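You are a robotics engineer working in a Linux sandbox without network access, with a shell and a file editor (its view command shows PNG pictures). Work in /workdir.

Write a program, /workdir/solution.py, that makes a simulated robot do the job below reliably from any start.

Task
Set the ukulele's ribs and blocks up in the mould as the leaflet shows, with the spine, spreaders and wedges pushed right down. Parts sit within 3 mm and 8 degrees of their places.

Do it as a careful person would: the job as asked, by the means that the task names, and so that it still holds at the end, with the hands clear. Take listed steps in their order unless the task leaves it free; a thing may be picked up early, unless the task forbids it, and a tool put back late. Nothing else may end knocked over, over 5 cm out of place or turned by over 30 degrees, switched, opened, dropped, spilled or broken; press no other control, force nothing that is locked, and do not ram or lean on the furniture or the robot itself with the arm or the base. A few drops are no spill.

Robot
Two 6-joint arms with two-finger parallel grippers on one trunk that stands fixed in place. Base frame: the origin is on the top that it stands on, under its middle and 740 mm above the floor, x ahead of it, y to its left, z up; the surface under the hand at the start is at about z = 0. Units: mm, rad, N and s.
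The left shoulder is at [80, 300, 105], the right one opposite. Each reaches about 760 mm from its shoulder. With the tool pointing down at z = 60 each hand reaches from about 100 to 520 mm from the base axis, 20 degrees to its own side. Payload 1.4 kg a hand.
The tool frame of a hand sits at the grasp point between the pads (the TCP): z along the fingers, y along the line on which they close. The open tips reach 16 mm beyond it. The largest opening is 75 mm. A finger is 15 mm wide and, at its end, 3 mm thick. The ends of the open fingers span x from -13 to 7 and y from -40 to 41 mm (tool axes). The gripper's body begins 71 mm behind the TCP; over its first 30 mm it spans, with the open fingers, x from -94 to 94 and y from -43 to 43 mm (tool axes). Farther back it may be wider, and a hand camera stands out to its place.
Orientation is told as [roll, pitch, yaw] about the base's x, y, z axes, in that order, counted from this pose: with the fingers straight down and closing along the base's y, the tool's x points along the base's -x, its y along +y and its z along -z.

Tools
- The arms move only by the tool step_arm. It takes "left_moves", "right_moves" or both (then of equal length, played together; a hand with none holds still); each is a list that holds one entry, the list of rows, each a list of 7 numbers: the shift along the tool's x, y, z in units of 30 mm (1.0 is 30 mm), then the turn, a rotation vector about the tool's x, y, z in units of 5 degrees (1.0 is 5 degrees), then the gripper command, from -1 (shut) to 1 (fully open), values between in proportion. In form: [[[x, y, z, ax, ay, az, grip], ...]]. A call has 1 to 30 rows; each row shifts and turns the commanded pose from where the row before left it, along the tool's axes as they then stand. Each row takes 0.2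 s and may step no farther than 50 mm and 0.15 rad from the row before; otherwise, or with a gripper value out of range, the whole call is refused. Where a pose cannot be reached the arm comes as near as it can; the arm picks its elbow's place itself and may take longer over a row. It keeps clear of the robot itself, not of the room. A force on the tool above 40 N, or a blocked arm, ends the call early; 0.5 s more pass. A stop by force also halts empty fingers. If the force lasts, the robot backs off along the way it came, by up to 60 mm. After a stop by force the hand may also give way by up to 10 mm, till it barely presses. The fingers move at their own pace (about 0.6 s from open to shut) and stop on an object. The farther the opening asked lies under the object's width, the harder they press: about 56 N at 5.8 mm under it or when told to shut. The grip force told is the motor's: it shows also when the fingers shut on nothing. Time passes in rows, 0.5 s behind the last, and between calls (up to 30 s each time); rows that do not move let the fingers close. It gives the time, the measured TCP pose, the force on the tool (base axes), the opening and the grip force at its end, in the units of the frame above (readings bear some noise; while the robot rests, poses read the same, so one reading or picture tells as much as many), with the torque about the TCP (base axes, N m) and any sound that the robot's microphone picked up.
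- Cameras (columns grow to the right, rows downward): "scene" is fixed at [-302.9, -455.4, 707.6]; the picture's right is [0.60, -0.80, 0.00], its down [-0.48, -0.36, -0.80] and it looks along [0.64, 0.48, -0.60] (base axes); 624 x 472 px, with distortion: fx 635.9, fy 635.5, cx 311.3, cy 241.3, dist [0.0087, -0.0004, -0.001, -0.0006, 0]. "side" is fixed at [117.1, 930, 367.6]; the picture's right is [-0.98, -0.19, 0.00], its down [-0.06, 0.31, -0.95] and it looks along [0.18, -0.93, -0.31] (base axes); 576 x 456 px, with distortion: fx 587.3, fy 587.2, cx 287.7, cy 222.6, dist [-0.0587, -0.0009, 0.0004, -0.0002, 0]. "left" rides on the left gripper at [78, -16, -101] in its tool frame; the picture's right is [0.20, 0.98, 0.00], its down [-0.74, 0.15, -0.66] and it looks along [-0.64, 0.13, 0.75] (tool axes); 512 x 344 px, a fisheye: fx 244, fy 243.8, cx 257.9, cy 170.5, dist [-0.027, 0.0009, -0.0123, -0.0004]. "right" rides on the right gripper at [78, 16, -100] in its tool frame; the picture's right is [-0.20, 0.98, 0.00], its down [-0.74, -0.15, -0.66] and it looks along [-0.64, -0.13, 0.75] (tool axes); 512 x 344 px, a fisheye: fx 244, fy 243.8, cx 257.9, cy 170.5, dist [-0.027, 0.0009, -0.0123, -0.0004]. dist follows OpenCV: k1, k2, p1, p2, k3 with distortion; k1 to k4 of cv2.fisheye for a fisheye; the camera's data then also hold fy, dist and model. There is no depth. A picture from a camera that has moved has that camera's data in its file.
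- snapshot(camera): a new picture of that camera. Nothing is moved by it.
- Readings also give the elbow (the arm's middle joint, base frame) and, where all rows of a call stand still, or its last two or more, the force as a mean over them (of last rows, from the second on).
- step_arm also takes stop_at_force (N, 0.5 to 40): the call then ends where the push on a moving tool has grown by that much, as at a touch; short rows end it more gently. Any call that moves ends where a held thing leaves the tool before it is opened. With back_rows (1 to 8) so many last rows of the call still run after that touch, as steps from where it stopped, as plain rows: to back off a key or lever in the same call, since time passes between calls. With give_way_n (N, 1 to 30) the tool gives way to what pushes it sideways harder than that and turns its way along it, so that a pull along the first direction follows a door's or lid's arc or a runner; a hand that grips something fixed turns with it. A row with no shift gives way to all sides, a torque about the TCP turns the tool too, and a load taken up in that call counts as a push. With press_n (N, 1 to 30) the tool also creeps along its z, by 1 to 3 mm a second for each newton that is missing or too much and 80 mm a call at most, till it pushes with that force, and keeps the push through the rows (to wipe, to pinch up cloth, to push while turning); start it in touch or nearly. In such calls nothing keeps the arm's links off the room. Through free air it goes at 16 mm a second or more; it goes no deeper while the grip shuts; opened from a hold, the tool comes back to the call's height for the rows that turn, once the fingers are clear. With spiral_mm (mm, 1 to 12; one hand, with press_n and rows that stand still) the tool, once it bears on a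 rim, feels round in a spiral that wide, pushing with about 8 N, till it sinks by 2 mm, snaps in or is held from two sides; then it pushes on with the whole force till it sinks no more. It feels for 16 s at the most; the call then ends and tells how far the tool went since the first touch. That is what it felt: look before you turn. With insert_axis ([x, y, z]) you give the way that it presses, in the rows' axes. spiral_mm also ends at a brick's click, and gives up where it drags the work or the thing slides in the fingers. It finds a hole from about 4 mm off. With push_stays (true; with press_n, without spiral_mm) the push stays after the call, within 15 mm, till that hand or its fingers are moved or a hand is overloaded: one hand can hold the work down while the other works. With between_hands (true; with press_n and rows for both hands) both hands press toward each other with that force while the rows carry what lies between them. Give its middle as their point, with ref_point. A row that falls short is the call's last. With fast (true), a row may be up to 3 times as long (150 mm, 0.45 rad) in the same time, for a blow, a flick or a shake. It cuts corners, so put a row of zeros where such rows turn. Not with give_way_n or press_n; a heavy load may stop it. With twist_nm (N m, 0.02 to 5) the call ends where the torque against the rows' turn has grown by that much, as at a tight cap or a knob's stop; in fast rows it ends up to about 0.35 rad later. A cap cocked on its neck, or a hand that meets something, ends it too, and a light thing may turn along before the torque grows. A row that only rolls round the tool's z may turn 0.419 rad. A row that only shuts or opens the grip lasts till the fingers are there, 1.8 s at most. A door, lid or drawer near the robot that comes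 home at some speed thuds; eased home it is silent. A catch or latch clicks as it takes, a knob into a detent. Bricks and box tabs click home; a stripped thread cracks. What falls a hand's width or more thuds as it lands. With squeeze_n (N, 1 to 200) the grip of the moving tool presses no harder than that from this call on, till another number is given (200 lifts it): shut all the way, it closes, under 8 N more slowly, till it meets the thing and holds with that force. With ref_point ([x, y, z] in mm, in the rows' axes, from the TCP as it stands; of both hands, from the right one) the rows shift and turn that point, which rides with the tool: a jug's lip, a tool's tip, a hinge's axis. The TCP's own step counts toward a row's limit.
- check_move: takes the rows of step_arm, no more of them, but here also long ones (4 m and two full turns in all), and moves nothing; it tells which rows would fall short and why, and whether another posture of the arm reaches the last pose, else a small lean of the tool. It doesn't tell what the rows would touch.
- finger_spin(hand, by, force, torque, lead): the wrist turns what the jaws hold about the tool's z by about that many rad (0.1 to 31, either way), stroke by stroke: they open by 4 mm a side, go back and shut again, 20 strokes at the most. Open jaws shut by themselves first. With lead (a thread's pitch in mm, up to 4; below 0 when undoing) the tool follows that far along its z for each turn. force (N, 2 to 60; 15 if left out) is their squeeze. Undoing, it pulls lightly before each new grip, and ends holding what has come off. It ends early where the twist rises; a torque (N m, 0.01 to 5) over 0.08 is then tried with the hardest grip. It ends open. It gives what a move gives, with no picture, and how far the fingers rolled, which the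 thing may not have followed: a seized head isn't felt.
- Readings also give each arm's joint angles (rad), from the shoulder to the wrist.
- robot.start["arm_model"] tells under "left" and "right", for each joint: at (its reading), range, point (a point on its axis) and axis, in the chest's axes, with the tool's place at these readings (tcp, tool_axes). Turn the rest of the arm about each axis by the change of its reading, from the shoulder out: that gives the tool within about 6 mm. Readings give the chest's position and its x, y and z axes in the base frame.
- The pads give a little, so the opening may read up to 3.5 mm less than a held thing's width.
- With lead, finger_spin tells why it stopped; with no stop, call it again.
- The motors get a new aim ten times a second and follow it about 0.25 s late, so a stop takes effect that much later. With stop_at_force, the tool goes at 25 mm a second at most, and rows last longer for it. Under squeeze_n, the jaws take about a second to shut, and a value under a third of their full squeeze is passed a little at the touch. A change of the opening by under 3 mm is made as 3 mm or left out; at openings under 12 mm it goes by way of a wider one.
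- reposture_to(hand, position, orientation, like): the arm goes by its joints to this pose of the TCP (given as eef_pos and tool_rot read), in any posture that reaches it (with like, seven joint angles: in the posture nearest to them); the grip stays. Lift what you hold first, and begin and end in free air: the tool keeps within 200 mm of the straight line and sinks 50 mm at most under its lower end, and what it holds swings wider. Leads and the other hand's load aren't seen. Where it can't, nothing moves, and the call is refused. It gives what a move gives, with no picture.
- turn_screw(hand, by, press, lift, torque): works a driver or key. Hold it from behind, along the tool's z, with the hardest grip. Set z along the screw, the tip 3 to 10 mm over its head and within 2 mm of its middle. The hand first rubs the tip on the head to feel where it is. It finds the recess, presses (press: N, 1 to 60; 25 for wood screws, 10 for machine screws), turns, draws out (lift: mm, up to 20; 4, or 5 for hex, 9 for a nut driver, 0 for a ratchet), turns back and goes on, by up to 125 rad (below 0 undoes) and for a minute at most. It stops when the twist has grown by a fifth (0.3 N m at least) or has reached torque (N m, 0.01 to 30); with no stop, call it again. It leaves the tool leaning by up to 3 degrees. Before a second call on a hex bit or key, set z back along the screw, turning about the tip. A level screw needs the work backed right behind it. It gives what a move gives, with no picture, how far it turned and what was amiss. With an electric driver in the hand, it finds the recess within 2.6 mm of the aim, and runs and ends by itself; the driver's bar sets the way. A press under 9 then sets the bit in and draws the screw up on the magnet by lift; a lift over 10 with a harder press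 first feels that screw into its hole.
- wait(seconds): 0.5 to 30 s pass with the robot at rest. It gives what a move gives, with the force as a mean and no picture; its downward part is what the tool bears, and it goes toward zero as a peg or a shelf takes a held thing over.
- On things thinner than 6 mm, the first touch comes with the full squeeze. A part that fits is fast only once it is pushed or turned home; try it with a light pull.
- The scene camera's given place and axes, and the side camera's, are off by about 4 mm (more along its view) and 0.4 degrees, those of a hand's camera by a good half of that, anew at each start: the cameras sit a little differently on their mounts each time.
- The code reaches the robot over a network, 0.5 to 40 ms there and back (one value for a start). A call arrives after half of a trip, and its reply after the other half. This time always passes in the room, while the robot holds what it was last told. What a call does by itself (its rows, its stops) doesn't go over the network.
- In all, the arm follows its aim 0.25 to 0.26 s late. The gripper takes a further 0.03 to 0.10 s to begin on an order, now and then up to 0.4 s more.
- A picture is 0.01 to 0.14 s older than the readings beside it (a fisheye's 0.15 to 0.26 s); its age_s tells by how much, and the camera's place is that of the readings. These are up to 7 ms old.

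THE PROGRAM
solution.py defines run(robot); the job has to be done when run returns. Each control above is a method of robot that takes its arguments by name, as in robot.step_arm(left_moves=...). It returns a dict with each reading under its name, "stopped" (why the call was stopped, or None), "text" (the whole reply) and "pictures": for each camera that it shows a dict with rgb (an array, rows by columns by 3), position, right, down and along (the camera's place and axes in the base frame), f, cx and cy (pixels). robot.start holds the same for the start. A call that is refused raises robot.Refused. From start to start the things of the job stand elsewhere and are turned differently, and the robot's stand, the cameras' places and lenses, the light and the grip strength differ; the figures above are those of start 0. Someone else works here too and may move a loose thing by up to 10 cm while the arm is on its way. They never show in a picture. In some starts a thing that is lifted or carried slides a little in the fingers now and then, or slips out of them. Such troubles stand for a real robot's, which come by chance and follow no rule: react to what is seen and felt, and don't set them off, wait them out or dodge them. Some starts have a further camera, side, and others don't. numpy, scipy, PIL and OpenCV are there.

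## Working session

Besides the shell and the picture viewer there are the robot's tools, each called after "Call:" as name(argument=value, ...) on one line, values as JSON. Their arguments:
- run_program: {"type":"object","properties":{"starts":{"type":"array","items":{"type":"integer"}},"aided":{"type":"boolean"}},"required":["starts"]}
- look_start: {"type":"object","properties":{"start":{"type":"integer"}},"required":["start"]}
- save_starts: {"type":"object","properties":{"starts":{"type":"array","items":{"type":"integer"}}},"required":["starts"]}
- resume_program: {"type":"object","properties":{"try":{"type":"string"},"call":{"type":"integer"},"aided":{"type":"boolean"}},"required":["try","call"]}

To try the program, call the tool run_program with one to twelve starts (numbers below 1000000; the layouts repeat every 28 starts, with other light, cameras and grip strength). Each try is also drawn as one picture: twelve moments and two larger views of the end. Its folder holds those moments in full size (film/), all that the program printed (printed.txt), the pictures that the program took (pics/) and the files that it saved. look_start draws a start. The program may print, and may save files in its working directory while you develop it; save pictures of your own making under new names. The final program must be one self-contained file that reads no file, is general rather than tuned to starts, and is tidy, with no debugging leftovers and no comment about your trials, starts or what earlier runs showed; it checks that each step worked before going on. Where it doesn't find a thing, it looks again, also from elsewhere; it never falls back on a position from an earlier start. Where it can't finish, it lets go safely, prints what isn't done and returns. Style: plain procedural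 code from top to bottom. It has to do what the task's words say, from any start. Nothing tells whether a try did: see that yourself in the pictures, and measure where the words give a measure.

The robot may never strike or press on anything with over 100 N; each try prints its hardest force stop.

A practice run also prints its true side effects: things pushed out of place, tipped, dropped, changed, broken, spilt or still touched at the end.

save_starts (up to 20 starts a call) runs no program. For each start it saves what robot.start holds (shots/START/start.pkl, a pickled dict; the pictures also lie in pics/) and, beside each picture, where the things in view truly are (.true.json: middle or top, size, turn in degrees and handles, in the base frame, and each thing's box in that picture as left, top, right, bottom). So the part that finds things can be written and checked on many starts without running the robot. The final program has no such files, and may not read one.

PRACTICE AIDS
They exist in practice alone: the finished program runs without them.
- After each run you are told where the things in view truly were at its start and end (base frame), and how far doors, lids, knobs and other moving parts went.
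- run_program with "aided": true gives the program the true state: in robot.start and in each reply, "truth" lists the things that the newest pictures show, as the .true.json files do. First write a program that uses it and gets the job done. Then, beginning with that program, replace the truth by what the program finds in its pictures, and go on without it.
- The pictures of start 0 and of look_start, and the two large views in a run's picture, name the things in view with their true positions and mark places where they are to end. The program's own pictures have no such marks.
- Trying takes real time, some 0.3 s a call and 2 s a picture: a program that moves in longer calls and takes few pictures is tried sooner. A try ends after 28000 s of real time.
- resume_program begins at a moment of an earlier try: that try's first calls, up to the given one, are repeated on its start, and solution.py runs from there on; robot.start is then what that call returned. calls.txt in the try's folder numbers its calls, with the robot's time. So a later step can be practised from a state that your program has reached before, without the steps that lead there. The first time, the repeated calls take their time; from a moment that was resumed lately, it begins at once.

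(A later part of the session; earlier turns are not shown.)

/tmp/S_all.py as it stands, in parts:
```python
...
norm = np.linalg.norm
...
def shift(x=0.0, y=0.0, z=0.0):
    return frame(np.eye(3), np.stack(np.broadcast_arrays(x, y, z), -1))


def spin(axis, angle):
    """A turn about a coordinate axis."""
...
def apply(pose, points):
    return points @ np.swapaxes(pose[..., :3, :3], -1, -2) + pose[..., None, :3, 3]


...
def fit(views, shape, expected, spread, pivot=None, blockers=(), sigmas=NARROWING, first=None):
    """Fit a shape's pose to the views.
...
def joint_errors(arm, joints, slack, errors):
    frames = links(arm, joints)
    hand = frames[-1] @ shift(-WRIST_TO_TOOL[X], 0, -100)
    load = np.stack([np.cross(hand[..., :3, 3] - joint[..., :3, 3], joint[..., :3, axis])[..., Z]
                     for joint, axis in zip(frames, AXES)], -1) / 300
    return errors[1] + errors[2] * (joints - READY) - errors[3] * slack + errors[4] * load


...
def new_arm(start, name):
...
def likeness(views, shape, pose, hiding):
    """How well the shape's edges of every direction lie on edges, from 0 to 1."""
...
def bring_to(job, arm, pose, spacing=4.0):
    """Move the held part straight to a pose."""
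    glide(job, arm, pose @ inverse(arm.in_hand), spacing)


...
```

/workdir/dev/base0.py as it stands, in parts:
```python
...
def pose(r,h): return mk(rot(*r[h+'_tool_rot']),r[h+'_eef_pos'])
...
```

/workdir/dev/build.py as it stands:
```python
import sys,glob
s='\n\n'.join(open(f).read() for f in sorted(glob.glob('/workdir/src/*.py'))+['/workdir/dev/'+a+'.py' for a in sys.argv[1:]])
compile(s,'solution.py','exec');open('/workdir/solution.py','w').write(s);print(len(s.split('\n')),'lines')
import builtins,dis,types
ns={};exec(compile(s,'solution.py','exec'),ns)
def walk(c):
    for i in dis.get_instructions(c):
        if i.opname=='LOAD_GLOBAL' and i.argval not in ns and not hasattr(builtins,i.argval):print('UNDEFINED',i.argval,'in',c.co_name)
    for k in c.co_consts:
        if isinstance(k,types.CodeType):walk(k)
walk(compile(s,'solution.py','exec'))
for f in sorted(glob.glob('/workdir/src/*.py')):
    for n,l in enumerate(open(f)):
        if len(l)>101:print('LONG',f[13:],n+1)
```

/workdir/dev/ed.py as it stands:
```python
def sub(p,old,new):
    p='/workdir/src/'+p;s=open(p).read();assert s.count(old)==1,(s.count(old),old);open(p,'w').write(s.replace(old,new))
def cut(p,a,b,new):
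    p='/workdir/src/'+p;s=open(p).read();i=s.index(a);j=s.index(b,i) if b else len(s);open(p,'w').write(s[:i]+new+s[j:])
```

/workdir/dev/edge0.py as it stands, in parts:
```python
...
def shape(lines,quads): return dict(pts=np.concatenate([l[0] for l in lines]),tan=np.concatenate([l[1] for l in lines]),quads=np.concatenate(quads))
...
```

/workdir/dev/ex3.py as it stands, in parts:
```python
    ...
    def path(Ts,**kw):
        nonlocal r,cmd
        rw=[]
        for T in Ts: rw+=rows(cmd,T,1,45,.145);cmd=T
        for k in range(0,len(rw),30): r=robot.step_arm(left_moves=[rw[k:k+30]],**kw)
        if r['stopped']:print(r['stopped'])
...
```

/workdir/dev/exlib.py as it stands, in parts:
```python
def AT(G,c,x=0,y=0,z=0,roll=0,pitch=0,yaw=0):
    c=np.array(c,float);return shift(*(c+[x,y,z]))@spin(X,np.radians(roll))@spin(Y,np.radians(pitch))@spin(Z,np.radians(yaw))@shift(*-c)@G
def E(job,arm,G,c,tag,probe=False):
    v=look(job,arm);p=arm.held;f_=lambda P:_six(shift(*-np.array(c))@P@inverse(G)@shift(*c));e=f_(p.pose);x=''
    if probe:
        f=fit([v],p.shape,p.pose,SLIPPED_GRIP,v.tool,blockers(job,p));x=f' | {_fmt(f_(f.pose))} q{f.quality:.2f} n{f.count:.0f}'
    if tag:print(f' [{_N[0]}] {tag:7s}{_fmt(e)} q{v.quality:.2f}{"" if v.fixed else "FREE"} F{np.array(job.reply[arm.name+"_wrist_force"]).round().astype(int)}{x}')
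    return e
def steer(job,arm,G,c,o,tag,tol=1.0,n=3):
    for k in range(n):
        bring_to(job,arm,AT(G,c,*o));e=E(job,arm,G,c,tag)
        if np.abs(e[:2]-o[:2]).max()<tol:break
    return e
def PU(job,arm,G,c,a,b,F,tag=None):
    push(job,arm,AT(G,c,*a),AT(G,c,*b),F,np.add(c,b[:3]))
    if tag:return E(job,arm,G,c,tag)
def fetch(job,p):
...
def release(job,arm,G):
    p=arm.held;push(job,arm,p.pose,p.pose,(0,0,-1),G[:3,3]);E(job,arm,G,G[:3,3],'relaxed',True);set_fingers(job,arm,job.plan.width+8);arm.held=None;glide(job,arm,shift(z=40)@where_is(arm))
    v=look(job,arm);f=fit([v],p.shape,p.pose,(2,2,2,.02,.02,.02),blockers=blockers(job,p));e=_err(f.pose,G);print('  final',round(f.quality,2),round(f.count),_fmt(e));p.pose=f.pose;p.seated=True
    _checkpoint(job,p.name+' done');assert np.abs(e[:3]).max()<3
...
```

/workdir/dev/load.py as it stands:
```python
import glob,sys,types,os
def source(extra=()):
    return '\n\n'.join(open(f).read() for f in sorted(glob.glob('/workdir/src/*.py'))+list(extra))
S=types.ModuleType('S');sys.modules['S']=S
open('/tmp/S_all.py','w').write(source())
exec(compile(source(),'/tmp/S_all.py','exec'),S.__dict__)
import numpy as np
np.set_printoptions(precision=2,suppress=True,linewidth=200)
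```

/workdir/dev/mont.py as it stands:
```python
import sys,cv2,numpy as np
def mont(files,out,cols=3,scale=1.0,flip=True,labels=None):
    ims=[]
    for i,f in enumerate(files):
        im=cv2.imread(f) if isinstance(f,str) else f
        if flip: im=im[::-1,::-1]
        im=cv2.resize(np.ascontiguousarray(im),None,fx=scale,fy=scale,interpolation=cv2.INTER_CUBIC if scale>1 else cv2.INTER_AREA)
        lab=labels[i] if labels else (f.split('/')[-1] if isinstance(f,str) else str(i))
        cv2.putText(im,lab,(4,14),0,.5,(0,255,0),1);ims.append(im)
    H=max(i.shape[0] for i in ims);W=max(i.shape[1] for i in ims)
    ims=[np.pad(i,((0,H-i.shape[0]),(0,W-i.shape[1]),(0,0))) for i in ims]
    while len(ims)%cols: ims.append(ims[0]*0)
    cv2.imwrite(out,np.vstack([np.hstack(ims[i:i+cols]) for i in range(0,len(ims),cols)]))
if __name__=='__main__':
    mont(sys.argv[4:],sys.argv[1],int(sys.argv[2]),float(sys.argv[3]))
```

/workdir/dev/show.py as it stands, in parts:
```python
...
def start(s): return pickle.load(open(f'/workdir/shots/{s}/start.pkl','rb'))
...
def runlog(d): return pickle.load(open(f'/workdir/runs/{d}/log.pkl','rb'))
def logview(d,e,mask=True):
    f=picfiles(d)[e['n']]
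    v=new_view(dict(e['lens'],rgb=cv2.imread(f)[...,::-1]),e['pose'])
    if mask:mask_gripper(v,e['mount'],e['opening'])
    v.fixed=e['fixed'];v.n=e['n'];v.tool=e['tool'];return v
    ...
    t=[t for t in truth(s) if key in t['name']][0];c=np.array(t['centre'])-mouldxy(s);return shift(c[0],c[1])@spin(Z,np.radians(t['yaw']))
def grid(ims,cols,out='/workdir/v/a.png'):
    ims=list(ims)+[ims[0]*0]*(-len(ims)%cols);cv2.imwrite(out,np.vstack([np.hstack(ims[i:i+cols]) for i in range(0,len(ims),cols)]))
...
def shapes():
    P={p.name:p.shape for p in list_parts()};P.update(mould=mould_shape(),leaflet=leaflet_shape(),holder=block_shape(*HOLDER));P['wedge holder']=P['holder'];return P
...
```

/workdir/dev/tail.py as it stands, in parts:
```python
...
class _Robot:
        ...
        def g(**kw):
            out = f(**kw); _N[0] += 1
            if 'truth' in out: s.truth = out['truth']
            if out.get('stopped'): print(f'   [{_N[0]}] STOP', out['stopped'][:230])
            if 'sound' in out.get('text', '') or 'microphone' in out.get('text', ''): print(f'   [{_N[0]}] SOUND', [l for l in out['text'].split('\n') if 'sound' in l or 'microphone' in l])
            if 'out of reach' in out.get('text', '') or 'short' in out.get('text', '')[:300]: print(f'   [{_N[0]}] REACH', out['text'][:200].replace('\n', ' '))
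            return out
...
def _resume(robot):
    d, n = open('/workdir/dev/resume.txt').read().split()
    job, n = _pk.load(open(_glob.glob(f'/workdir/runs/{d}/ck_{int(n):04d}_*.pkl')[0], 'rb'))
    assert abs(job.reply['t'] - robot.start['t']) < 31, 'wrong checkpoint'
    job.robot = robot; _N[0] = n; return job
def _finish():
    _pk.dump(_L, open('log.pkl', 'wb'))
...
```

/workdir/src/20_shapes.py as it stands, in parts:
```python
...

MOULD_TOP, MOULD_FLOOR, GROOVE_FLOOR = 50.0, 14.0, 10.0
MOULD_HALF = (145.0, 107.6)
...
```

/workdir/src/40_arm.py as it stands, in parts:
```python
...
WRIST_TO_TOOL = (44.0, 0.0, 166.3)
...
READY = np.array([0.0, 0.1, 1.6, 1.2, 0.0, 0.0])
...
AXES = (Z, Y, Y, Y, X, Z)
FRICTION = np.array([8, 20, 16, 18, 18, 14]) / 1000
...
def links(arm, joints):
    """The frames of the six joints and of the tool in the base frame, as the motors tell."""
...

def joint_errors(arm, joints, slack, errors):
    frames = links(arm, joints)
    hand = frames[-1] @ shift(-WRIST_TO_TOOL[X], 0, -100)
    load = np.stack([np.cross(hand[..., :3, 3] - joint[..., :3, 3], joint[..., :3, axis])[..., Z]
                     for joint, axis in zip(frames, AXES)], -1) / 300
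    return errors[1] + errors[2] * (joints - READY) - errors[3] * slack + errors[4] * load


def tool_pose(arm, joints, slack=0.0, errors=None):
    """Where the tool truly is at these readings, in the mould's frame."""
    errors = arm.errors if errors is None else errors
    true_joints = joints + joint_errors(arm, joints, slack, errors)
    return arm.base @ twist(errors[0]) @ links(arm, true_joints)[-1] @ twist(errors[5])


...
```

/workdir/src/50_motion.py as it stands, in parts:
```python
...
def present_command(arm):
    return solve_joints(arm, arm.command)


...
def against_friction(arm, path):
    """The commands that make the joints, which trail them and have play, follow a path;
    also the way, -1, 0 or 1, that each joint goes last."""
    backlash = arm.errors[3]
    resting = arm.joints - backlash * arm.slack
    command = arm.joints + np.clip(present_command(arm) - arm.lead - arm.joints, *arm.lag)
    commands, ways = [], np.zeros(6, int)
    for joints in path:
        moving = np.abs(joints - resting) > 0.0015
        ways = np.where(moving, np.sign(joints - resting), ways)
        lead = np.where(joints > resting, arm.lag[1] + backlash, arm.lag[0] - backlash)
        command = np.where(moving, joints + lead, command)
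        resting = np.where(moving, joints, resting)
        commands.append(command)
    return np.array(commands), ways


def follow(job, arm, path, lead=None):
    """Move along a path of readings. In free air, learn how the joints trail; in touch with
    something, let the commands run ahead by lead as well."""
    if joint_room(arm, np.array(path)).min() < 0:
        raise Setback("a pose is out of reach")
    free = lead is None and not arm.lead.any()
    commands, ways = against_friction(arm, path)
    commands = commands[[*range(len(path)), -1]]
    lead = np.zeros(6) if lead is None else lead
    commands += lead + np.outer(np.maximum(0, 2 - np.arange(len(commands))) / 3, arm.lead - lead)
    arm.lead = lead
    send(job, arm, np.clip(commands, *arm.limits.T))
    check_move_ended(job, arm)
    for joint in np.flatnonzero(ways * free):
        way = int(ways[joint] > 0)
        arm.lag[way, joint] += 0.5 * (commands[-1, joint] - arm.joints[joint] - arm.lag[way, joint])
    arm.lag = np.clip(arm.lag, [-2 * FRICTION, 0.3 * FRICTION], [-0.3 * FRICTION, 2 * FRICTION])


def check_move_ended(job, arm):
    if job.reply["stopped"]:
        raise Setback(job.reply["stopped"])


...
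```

Call:
resume_program(try="023_start3", call=277)

```text
start 3: the program ran to its end; ended at 527 s after 99 calls; force stops 0; side effects: none; picture: runs/024_start3/film.png
truly, at the start (base frame, mm): bent mahogany rib middle [351.0, -421.0, 28.0], turned -89.0 degrees; bent mahogany rib middle [360.0, -50.0, 28.0], turned 90.0 degrees; wide neck block middle [283.0, -384.0, 36.0], turned -115.0 degrees; narrow tail block middle [104.0, -100.0, 36.0], turned 137.0 degrees; notched spine middle [307.0, -558.0, 20.0], turned 7.0 degrees; long spreader middle [556.0, 35.0, 24.0], turned -173.0 degrees; short spreader middle [162.0, -469.0, 24.0], turned -20.0 degrees; medium spreader middle [200.0, 69.0, 24.0], turned -33.0 degrees; walnut wedge middle [425.0, -382.0, 48.0], turned 0.0 degrees; walnut wedge middle [425.0, -78.0, 48.0], turned 0.0 degrees; brass saddle middle [328.0, 250.0, 7.0], turned -90.0 degrees; black tailpiece middle [380.0, 190.0, 6.0], turned 0.0 degrees; silver bridge bar middle [437.0, 190.0, 6.0], turned 0.0 degrees; brass saddle middle [328.0, 202.0, 7.0], turned -90.0 degrees; brass thumb nut middle [278.0, 255.0, 5.0], turned -90.0 degrees; brass thumb nut middle [278.0, 206.0, 5.0], turned -90.0 degrees
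truly, at the end (base frame, mm): bent mahogany rib middle [360.0, -271.0, 43.0], turned -90.0 degrees; bent mahogany rib middle [360.0, -189.0, 43.0], turned 90.0 degrees; wide neck block middle [466.0, -230.0, 46.0], turned -89.0 degrees; narrow tail block middle [253.0, -231.0, 46.0], turned 90.0 degrees; notched spine middle [358.0, -230.0, 30.0], turned 0.0 degrees; long spreader middle [300.0, -229.0, 39.0], turned 90.0 degrees; short spreader middle [381.0, -231.0, 39.0], turned -90.0 degrees; medium spreader middle [200.0, 69.0, 24.0], turned -33.0 degrees; walnut wedge middle [425.0, -382.0, 48.0], turned 0.0 degrees; walnut wedge middle [425.0, -78.0, 48.0], turned 0.0 degrees; leaflet middle [620.0, -228.0, 133.0], turned -91.0 degrees; teal bass body middle [345.0, 492.0, 33.0], turned -90.0 degrees; brass saddle middle [328.0, 250.0, 7.0], turned -90.0 degrees; brass saddle middle [328.0, 106.0, 7.0], turned -90.0 degrees; brass thumb nut middle [278.0, 108.0, 5.0], turned -90.0 degrees; brass saddle middle [328.0, 202.0, 7.0], turned -90.0 degrees
15.3 inhand   1.3   0.4  -1.0   0.3  -0.0   0.8
 [308] hover   -8.4  -1.5  64.5   0.3   0.0  -1.6 q0.62 F[-4  6 -2] |  -8.6  -0.6  65.0   0.6   0.3  -1.4 q0.58 n111
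== checkpoint call 308 t=446.9 long spreader hover
 [310] gate     5.6   2.6  57.6   2.8   0.4   1.4 q0.61 F[-4  6 -4]
 [312] gate     2.1   3.7  53.4   3.1  -0.0  -0.2 q0.61 F[ 6 -7  2]
 [314] gate    -0.8   5.3  47.5   3.8   1.0   0.4 q0.62 F[ 3 -4 -1]
 [316] in?     -2.1   2.7  46.7   3.1   0.1  -0.4 q0.62 F[ 5 -8  2]
 [318] level   -0.5  -4.1  50.9  -0.8   0.3  -0.1 q0.61 F[ 4 -6  1]
 [320] free     1.0   0.3  39.5  -0.0  -0.5  -0.3 q0.61 F[ 3 -7  1]
 [322] gate2    2.6   0.6  38.3  -0.7  -5.2   0.3 q0.62 F[ 3 -4  1]
 [324] corner  -1.4  -1.6  10.0   0.1  -4.6   0.4 q0.63 F[ 4 -1 11]
 [326] level   -1.9   0.2   9.3  -0.0   0.2  -0.3 q0.63 F[-3  5  0]
 [328] down    -1.3   0.1   0.1   0.2   0.5   0.0 q0.63 F[ 2 -2  9]
 [330] press   -1.3   0.1   0.0  -0.2  -0.1  -0.2 q0.63 F[ 0 -5 17]
 [332] relaxed -0.7  -0.2   0.2  -0.4  -0.4  -0.5 q0.61 F[ 1 -3 -1] |  -0.7  -0.2   0.7  -0.5  -0.4  -0.5 q0.35 n4
  final 0.68 67  -0.7  -0.0   0.4   0.0  -0.2  -0.1
== checkpoint call 335 t=474.1 long spreader done
* short spreader right cost 2.8 rise 65 tool [ 23.  20.  62.  -0.  -0. -90.]
  opening 15.3 inhand   0.3  -0.2  -0.8  -0.1   0.1   0.2
 [347] hover   -0.9   1.0  66.9   0.2  -0.4   0.4 q0.65 F[-4 -2 -3] |  -0.8   0.7  67.0  -0.3  -0.6   0.4 q0.59 n82
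== checkpoint call 347 t=501.5 short spreader hover
 [349] gate    -1.1   2.0  59.5   2.2  -0.2  -0.6 q0.65 F[0 2 1]
 [351] gate    -0.5   2.4  59.3   2.5  -0.2   0.1 q0.65 F[-5  0 -3]
 [353] in?      1.2   2.1  50.9   2.5  -0.1   0.2 q0.64 F[0 1 1]
 [355] level   -0.9  -1.9  47.7  -0.5   0.4  -0.0 q0.63 F[1 0 3]
 [357] free    -1.0  -1.0  38.1  -0.3   0.4  -0.2 q0.63 F[7 0 1]
 [359] gate2   -0.8  -0.6  19.8  -0.4  -4.4   0.2 q0.64 F[ 5 -1  1]
 [361] gate2   -0.5  -0.5  20.2  -0.4  -4.7   0.1 q0.63 F[-2  1 -4]
 [363] gate2   -0.4  -0.2  20.9  -0.0  -4.6  -0.1 q0.62 F[-2  2 -3]
 [365] corner  -1.5  -0.1  11.6   0.2  -3.9  -0.2 q0.63 F[6 1 1]
 [367] level   -1.6  -0.3   6.9  -0.1   0.7   0.1 q0.61 F[-4  1 -2]
 [369] down    -1.9  -0.4   0.7   0.0   0.8  -0.6 q0.61 F[ 1  2 11]
 [371] press   -1.7  -0.5   0.6   0.0   0.1  -0.3 q0.61 F[ 3 -2 16]
 [373] relaxed -1.5  -0.4   0.6   0.0   0.0  -0.1 q0.61 F[5 0 2] |  -1.6  -0.8   1.3  -1.2   0.0   0.1 q0.50 n26
  final 0.7 81  -1.7  -0.3   0.7   0.0  -0.1  -0.2
== checkpoint call 376 t=527.4 short spreader done
```

```bash
cd /workdir && python3 - <<'EOF'
import sys;sys.path.insert(0,'/workdir/dev')
from show import *
d='024_start3'
for m in runlog(d)['moves']:
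    if 305<m['n']<324:print(m['n'],m['rows'],m['q'].round(2),((m['cmd']-m['q'])*1000).round(),((m['q']-m['q0'])*1000).round())
job,n=pickle.load(open(glob.glob(f'runs/{d}/ck_0308*')[0],'rb'));print(job.arms[0].limits.T,job.arms[0].lag*1000)
EOF
grep -n "REACH\|long spreader left" runs/024_start3/printed.txt | cut -c1-250
```

```text
307 34 [-1.05  0.78  0.88  0.89  0.37  0.43] [-1. 18. -8. -4. 15. 10.] [-471.   14. -201.  110.  779. 1018.]
309 4 [-1.03  0.84  0.75  0.98  0.33  0.4 ] [  3.  16. -11.   8. -15. -16.] [  13.   67. -126.   91.  -41.  -28.]
311 3 [-1.04  0.84  0.77  0.98  0.34  0.43] [-10. -37.  17. -27.  18.  14.] [-7. -7. 22. -6. 13. 32.]
313 3 [-1.04  0.84  0.78  0.98  0.35  0.41] [-10. -44.  14. -31.  14. -19.] [ -2.   1.   9.   1.   3. -23.]
315 3 [-1.05  0.82  0.83  0.93  0.35  0.43] [ -8. -44.  17. -33.  14.  14.] [ -3. -18.  46. -45.  -1.  21.]
317 7 [-1.03  0.76  0.98  0.78  0.38  0.4 ] [  0. -46.  20. -56.  17. -19.] [  14.  -62.  150. -154.   32.  -27.]
319 4 [-1.03  0.75  1.02  0.75  0.36  0.42] [  4. -40.  15. -30. -17.  13.] [  1.  -7.  47. -26. -16.  19.]
321 6 [-1.06  0.69  1.15  0.63  0.29  0.44] [-10. -21.  28. -48. -15.  13.] [ -28.  -58.  130. -119.  -74.   19.]
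323 7 [-1.07  0.72  1.2   0.58  0.29  0.42] [-16.  29.  46.   9.  11. -17.] [-11.  30.  44. -53.  -2. -18.]
[[-3.02 -1.54  0.03 -1.54 -1.54 -2.06]
 [ 2.58  2.06  3.05  1.54  1.54  2.06]] [[ -5.63 -29.18 -15.69 -21.56 -18.35 -16.53]
 [  5.66  20.73  20.43   5.4   14.66  11.65]]
9:* long spreader left cost 4.3 rise 65 tool [-60.  26.  48. -31. -31. -86.]
```

```bash
cd /workdir && cat > dev/t30.py <<'EOF'
import sys;sys.path.insert(0,'/workdir/dev')
from show import *
import matplotlib;matplotlib.use('Agg');import matplotlib.pyplot as plt
arm={n:new_arm(start(0),n) for n in('left','right')}
fig,ax=plt.subplots(2,3,figsize=(12,6))
for d,c in(('010_start1','r'),('010_start6','g'),('010_start10','b'),('010_start19','c'),('016_start2','m'),('020_start3','k'),('022_start3','k'),('024_start3','k')):
    M=[m for m in runlog(d)['moves'] if m['rows']>5]
    for h,mk in(('left','o'),('right','x')):
        Q=np.array([m['q'] for m in M if m['arm']==h]);L=np.array([m['cmd']-m['q'] for m in M if m['arm']==h])*1000
        if not len(Q):continue
        e=np.zeros((6,6));e[4]=1;load=joint_errors(arm[h],Q,0.,e)
        for j in range(6):ax[j//3,j%3].plot(load[:,j] if j in(1,2,3,4) else Q[:,j],L[:,j],c+mk,ms=3);ax[j//3,j%3].set_ylim(-60,60);ax[j//3,j%3].grid(True)
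plt.tight_layout();plt.savefig('/workdir/v/a.png',dpi=85)
EOF
python3 dev/t30.py
```

```text
Traceback (most recent call last):
  File "/workdir/dev/t30.py", line 3, in <module>
    import matplotlib;matplotlib.use('Agg');import matplotlib.pyplot as plt
    ^^^^^^^^^^^^^^^^^
ModuleNotFoundError: No module named 'matplotlib'
```

View /workdir/v/a.png

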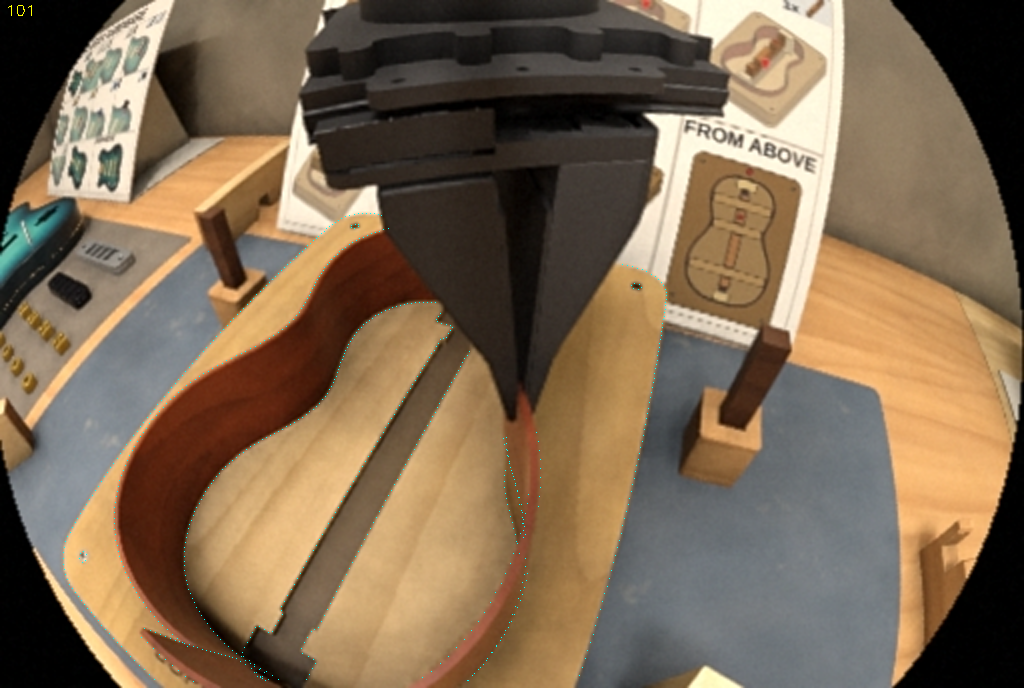

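```bash
cd /workdir && cat > dev/t30.py <<'EOF'
import sys;sys.path.insert(0,'/workdir/dev')
from show import *
arm={n:new_arm(start(0),n) for n in('left','right')}
R=[]
for d in('010_start1','010_start6','010_start10','010_start19','016_start2','020_start3','019_start3'):
    M=[m for m in runlog(d)['moves'] if m['rows']>5 and m['n']<62]
    for h in('left','right'):
        Q=np.array([m['q'] for m in M if m['arm']==h]);L=np.array([m['cmd']-m['q'] for m in M if m['arm']==h])*1000;D=np.array([m['q']-m['q0'] for m in M if m['arm']==h])
        e=np.zeros((6,6));e[4]=1;R.append(np.stack([joint_errors(arm[h],Q,0.,e),L,D],1))
R=np.vstack(R)
for j in(1,2,3,4):
  for s in(1,-1):
    r=R[:,:,j];r=r[(r[:,1]*s>0)&(r[:,2]*s>.05)];A=np.c_[np.ones(len(r)),r[:,0],abs(r[:,0])][:,:2 if j<4 else 3];c=np.linalg.lstsq(A,r[:,1],rcond=None)[0]
    print('j',j+1,s,len(r),'load',np.percentile(r[:,0],[5,95]),'coef',c,'sd',r[:,1].std().round(1),(r[:,1]-A@c).std().round(1))
EOF
python3 dev/t30.py
```

```text
j 2 1 65 load [0.53 1.61] coef [ 2.7  15.18] sd 7.0 4.9
j 2 -1 80 load [0.31 1.31] coef [  0.18 -23.48] sd 8.9 4.5
j 3 1 80 load [0.86 1.1 ] coef [8.16 8.9 ] sd 4.6 4.6
j 3 -1 63 load [0.85 1.08] coef [ -1.2  -22.01] sd 8.4 8.2
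j 4 1 54 load [0.01 0.25] coef [17.05 28.76] sd 5.8 5.4
j 4 -1 74 load [0.04 0.3 ] coef [-16.69 -38.72] sd 7.1 6.5
j 5 1 56 load [-0.09  0.02] coef [ 17.65 -30.53  -6.35] sd 3.5 3.4
j 5 -1 61 load [-0.04  0.08] coef [-17.34 -48.46   4.68] sd 4.2 3.7
```

```bash
cd /workdir && python3 - <<'EOF'
import sys;sys.path.insert(0,'/workdir/dev')
from ed import *
cut('40_arm.py','def joint_errors','def tool_pose','''def gravity_load(arm, joints):
    """The lever of the hand's weight about each joint, in units of 300 mm."""
    frames = links(arm, joints)
    hand = frames[-1] @ shift(-WRIST_TO_TOOL[X], 0, -100)
    return np.stack([np.cross(hand[..., :3, 3] - joint[..., :3, 3], joint[..., :3, axis])[..., Z]
                     for joint, axis in zip(frames, AXES)], -1) / 300


def friction_gain(arm, joints):
    """The shoulder's friction grows with its load."""
    gain = np.ones(np.shape(joints))
    gain[..., 1] = np.maximum(0.4, gravity_load(arm, joints)[..., 1])
    return gain


def joint_errors(arm, joints, slack, errors):
    return (errors[1] + errors[2] * (joints - READY) - errors[3] * slack
            + errors[4] * gravity_load(arm, joints))


''')
sub('50_motion.py','''    command = arm.joints + np.clip(present_command(arm) - arm.lead - arm.joints, *arm.lag)
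    commands, ways = [], np.zeros(6, int)
    for joints in path:''','''    lags = arm.lag * friction_gain(arm, np.array(path))[:, None]
    command = arm.joints + np.clip(present_command(arm) - arm.lead - arm.joints, *lags[0])
    commands, ways = [], np.zeros(6, int)
    for joints, lag in zip(path, lags):''')
sub('50_motion.py','arm.lag[1] + backlash, arm.lag[0] - backlash','lag[1] + backlash, lag[0] - backlash')
cut('50_motion.py','    for joint in np.flatnonzero(ways * free)','def check_move_ended','''    lag = (commands[-1] - arm.joints) / friction_gain(arm, arm.joints)
    for joint in np.flatnonzero(ways * free):
        way = int(ways[joint] > 0)
        arm.lag[way, joint] += 0.5 * (lag[joint] - arm.lag[way, joint])
    arm.lag = np.clip(arm.lag, *np.multiply.outer([[-2.2, 0.3], [-0.3, 2.2]], FRICTION))


''')
sub('20_shapes.py','50.0, 14.0, 10.0','50.0, 14.4, 9.6')
EOF
cat >> dev/exlib.py <<'EOF'
def wedge(job,arm,G):
    o=np.sign(G[0,3]);c=(G[0,3],-7,10)
    steer(job,arm,G,c,(-4*o,0,76),'high',2)
    bring_to(job,arm,AT(G,c,-3*o,0,48));E(job,arm,G,c,None)
    steer(job,arm,G,c,(0,2,44,6),'gate')
    bring_to(job,arm,AT(G,c,0,2,22,6));E(job,arm,G,c,'in?')
    steer(job,arm,G,c,(0,2.5,8,6),'gate2',1.5)
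    PU(job,arm,G,c,(0,2.5,8,6),(0,2.5,1,6),(0,0,-2),'touch')
    PU(job,arm,G,c,(0,0,1,6),(0,0,1,6),(0,-2.5,-3),'corner')
    PU(job,arm,G,c,(0,0,1,6),(0,0,0,0),(0,-1.5,-4),'level')
    return PU(job,arm,G,G[:3,3],(0,0,0),(0,0,0),(0,0,-12),'press')
EOF
cat > dev/ex11.py <<'EOF'
def run(robot):
    robot=_Robot(robot);globals()['_VERBOSE']=False
    try:
        job=_resume(robot)
        for a in job.arms:a.lag[:,1]=-.023,.018
        for p in job.parts[7:]:arm,G=fetch(job,p);globals()[p.kind](job,arm,G);release(job,arm,G)
    finally:_finish()
EOF
echo "024_start3 376" > dev/resume.txt; python3 dev/build.py tail exlib ex11
```

```text
1646 lines
```

Call:
resume_program(try="024_start3", call=376)

```text
start 3: the program crashed; ended at 577 s after 35 calls; force stops 0; side effects: none; picture: runs/025_start3/film.png
truly, at the start (base frame, mm): bent mahogany rib middle [351.0, -421.0, 28.0], turned -89.0 degrees; bent mahogany rib middle [360.0, -50.0, 28.0], turned 90.0 degrees; wide neck block middle [283.0, -384.0, 36.0], turned -115.0 degrees; narrow tail block middle [104.0, -100.0, 36.0], turned 137.0 degrees; notched spine middle [307.0, -558.0, 20.0], turned 7.0 degrees; long spreader middle [556.0, 35.0, 24.0], turned -173.0 degrees; short spreader middle [162.0, -469.0, 24.0], turned -20.0 degrees; medium spreader middle [200.0, 69.0, 24.0], turned -33.0 degrees; walnut wedge middle [425.0, -382.0, 48.0], turned 0.0 degrees; walnut wedge middle [425.0, -78.0, 48.0], turned 0.0 degrees; brass saddle middle [328.0, 250.0, 7.0], turned -90.0 degrees; black tailpiece middle [380.0, 190.0, 6.0], turned 0.0 degrees; silver bridge bar middle [437.0, 190.0, 6.0], turned 0.0 degrees; brass saddle middle [328.0, 202.0, 7.0], turned -90.0 degrees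; brass thumb nut middle [278.0, 255.0, 5.0], turned -90.0 degrees; brass thumb nut middle [278.0, 206.0, 5.0], turned -90.0 degrees
truly, at the end (base frame, mm): bent mahogany rib middle [360.0, -271.0, 43.0], turned -90.0 degrees; bent mahogany rib middle [360.0, -189.0, 43.0], turned 90.0 degrees; wide neck block middle [466.0, -230.0, 46.0], turned -89.0 degrees; narrow tail block middle [253.0, -231.0, 46.0], turned 90.0 degrees; notched spine middle [358.0, -230.0, 30.0], turned 0.0 degrees; long spreader middle [300.0, -229.0, 39.0], turned 90.0 degrees; short spreader middle [381.0, -231.0, 39.0], turned -90.0 degrees; medium spreader middle [427.0, -230.0, 39.0], turned 92.0 degrees; walnut wedge middle [425.0, -382.0, 48.0], turned 0.0 degrees; walnut wedge middle [425.0, -78.0, 48.0], turned 0.0 degrees; leaflet middle [620.0, -228.0, 133.0], turned -91.0 degrees; teal bass body middle [345.0, 492.0, 33.0], turned -90.0 degrees; white spacer collar middle [227.0, 250.0, 4.0], turned -90.0 degrees; white spacer collar middle [227.0, 198.0, 4.0], turned -90.0 degrees; brass saddle middle [328.0, 250.0, 7.0], turned -90.0 degrees; brass thumb nut middle [278.0, 206.0, 5.0], turned -90.0 degrees
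* medium spreader right cost 2.8 rise 65 tool [68. 20. 50.  0.  0. 90.]
  opening 15.0 inhand   1.0  -0.4   1.1   0.0   0.2   0.0
 [386] hover   -1.0  -2.9  65.8  -0.4  -0.4  -1.0 q0.65 F[-6 -1 -3] |  -1.0  -2.8  66.1  -0.4  -0.5  -1.2 q0.77 n89
== checkpoint call 386 t=549.0 medium spreader hover
 [388] gate     0.1   2.4  56.8   2.8  -0.0   0.5 q0.64 F[5 3 1]
 [390] in?     -0.4   2.1  51.0   2.8  -0.0  -0.1 q0.64 F[-1  1  2]
 [392] level    1.5  -3.8  52.3  -0.7  -0.6   0.0 q0.63 F[-1  0  3]
 [394] free     0.0   0.2  38.9   0.0   0.2  -0.3 q0.62 F[0 0 2]
 [396] gate2    0.4   0.5  21.3   0.1  -4.5  -0.3 q0.59 F[6 2 0]
 [398] gate2    1.9   0.4  21.4   0.1  -4.9  -0.1 q0.60 F[6 1 0]
 [400] corner  -4.9  -0.6  17.2  -0.4  -4.1   0.3 q0.60 F[5 1 3]
 [402] level   -5.0  -0.4  17.2  -0.5   0.8   0.3 q0.58 F[-5 -1  4]
 [404] down    -4.9  -0.4  16.8  -0.2   0.3   0.2 q0.58 F[ 1  3 20]
 [406] press   -4.6   0.6  15.7   0.0   0.2   0.2 q0.57 F[ 0  3 27]
 [408] relaxed -4.4   0.5  15.9   0.2   0.1   0.2 q0.58 F[ 0  2 11] |  -4.6  -1.2  17.9  -2.7   0.4  -0.1 q0.75 n108
  final 0.43 136  -4.5  -0.4  13.6  -0.0   0.2   0.9
== checkpoint call 411 t=576.7 medium spreader done
Traceback (most recent call last):
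  File "solution.py", line 1644, in run
    for p in job.parts[7:]:arm,G=fetch(job,p);globals()[p.kind](job,arm,G);release(job,arm,G)
                                                                           ~~~~~~~^^^^^^^^^^^
  File "solution.py", line 1580, in release
    _checkpoint(job,p.name+' done');assert np.abs(e[:3]).max()<3
                                           ^^^^^^^^^^^^^^^^^^^^^
AssertionError
```

```bash
cd /workdir
cat > dev/t31.py <<'EOF'
import sys,time;sys.path.insert(0,'/workdir/dev')
from show import *
H=shapes();R=[];rng=np.random.default_rng(0);t0=time.time()
for d in('017_start2','020_start3','021_start3','022_start3','023_start3','024_start3','025_start3'):
    L=runlog(d)['views']
    for e in L:
        if e['held'] or e['n']<53 or (d[:3]=='017' and e['n']>105):continue
        v=logview(d,e);T=[(k,P) for k,P in e['things'] if P is not None]
        for i,(k,P) in enumerate(T):
            if k in('mould','leaflet') or (abs(P[0,3])<130 and abs(P[1,3])<90) or (d[:3]=='017' and k=='left rib'):continue
            B=[apply(Q,H[j].faces) for n,(j,Q) in enumerate(T) if n!=i];dist=norm(P[:3,3]-v.pose[:3,3])
            sp=np.array([3,3,1.5,.006,.006,.04])
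            f=fit([v],H[k],P,sp,blockers=B)
            if f.count<30:continue
            a=rng.uniform(0,6.3);r=rng.uniform(15,80);Q=shift(r*np.cos(a),r*np.sin(a))@P@spin(Z,rng.normal(0,.2));g=fit([v],H[k],Q,sp,blockers=B)
            R.append((k,dist,f.count,f.quality,g.count,g.quality,likeness([v],H[k],f.pose,B),likeness([v],H[k],g.pose,B)))
print(len(R),time.time()-t0)
for kind in('rib','block','spine','spreader','wedge holder','k wedge','l wedge'):
  for lo,hi in((0,300),(300,600)):
    A=np.array([r[1:] for r in R if kind in r[0] and lo<r[1]<hi])
    if len(A):print(kind,hi,len(A),'n',np.percentile(A[:,1],[10,50]).round(),'true',np.percentile(A[:,2],[0,10,50]),'moved',np.percentile(A[A[:,3]>30,4],[50,90,100]))
EOF
python3 dev/t31.py
```

```text
139 7.1696858406066895
rib 300 5 n [101. 155.] true [0.2  0.4  0.75] moved [0.09 0.12 0.12]
rib 600 7 n [32. 45.] true [0.46 0.46 0.6 ] moved [0.11 0.3  0.35]
block 300 7 n [ 61. 109.] true [0.41 0.45 0.66] moved [0.07 0.11 0.11]
block 600 5 n [41. 76.] true [0.59 0.6  0.71] moved [0.24 0.36 0.38]
spine 300 5 n [212. 280.] true [0.5  0.52 0.6 ] moved [0.07 0.1  0.11]
spine 600 8 n [ 41. 124.] true [0.4  0.43 0.55] moved [0.17 0.25 0.26]
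spreader 300 19 n [ 62. 148.] true [0.49 0.56 0.7 ] moved [0.13 0.25 0.37]
spreader 600 22 n [ 41. 119.] true [0.49 0.62 0.69] moved [0.13 0.26 0.32]
wedge holder 300 20 n [42. 73.] true [0.5  0.54 0.57] moved [0.09 0.18 0.22]
wedge holder 600 7 n [42. 64.] true [0.13 0.34 0.58] moved [0.06 0.09 0.1 ]
k wedge 300 9 n [38. 76.] true [0.38 0.43 0.55] moved [0.14 0.25 0.34]
k wedge 600 7 n [40. 47.] true [0.54 0.55 0.58] moved [0.08 0.14 0.16]
l wedge 300 6 n [70. 88.] true [0.38 0.51 0.7 ] moved [0.08 0.17 0.2 ]
l wedge 600 9 n [38. 52.] true [0.36 0.42 0.6 ] moved [0.22 0.46 0.51]
```

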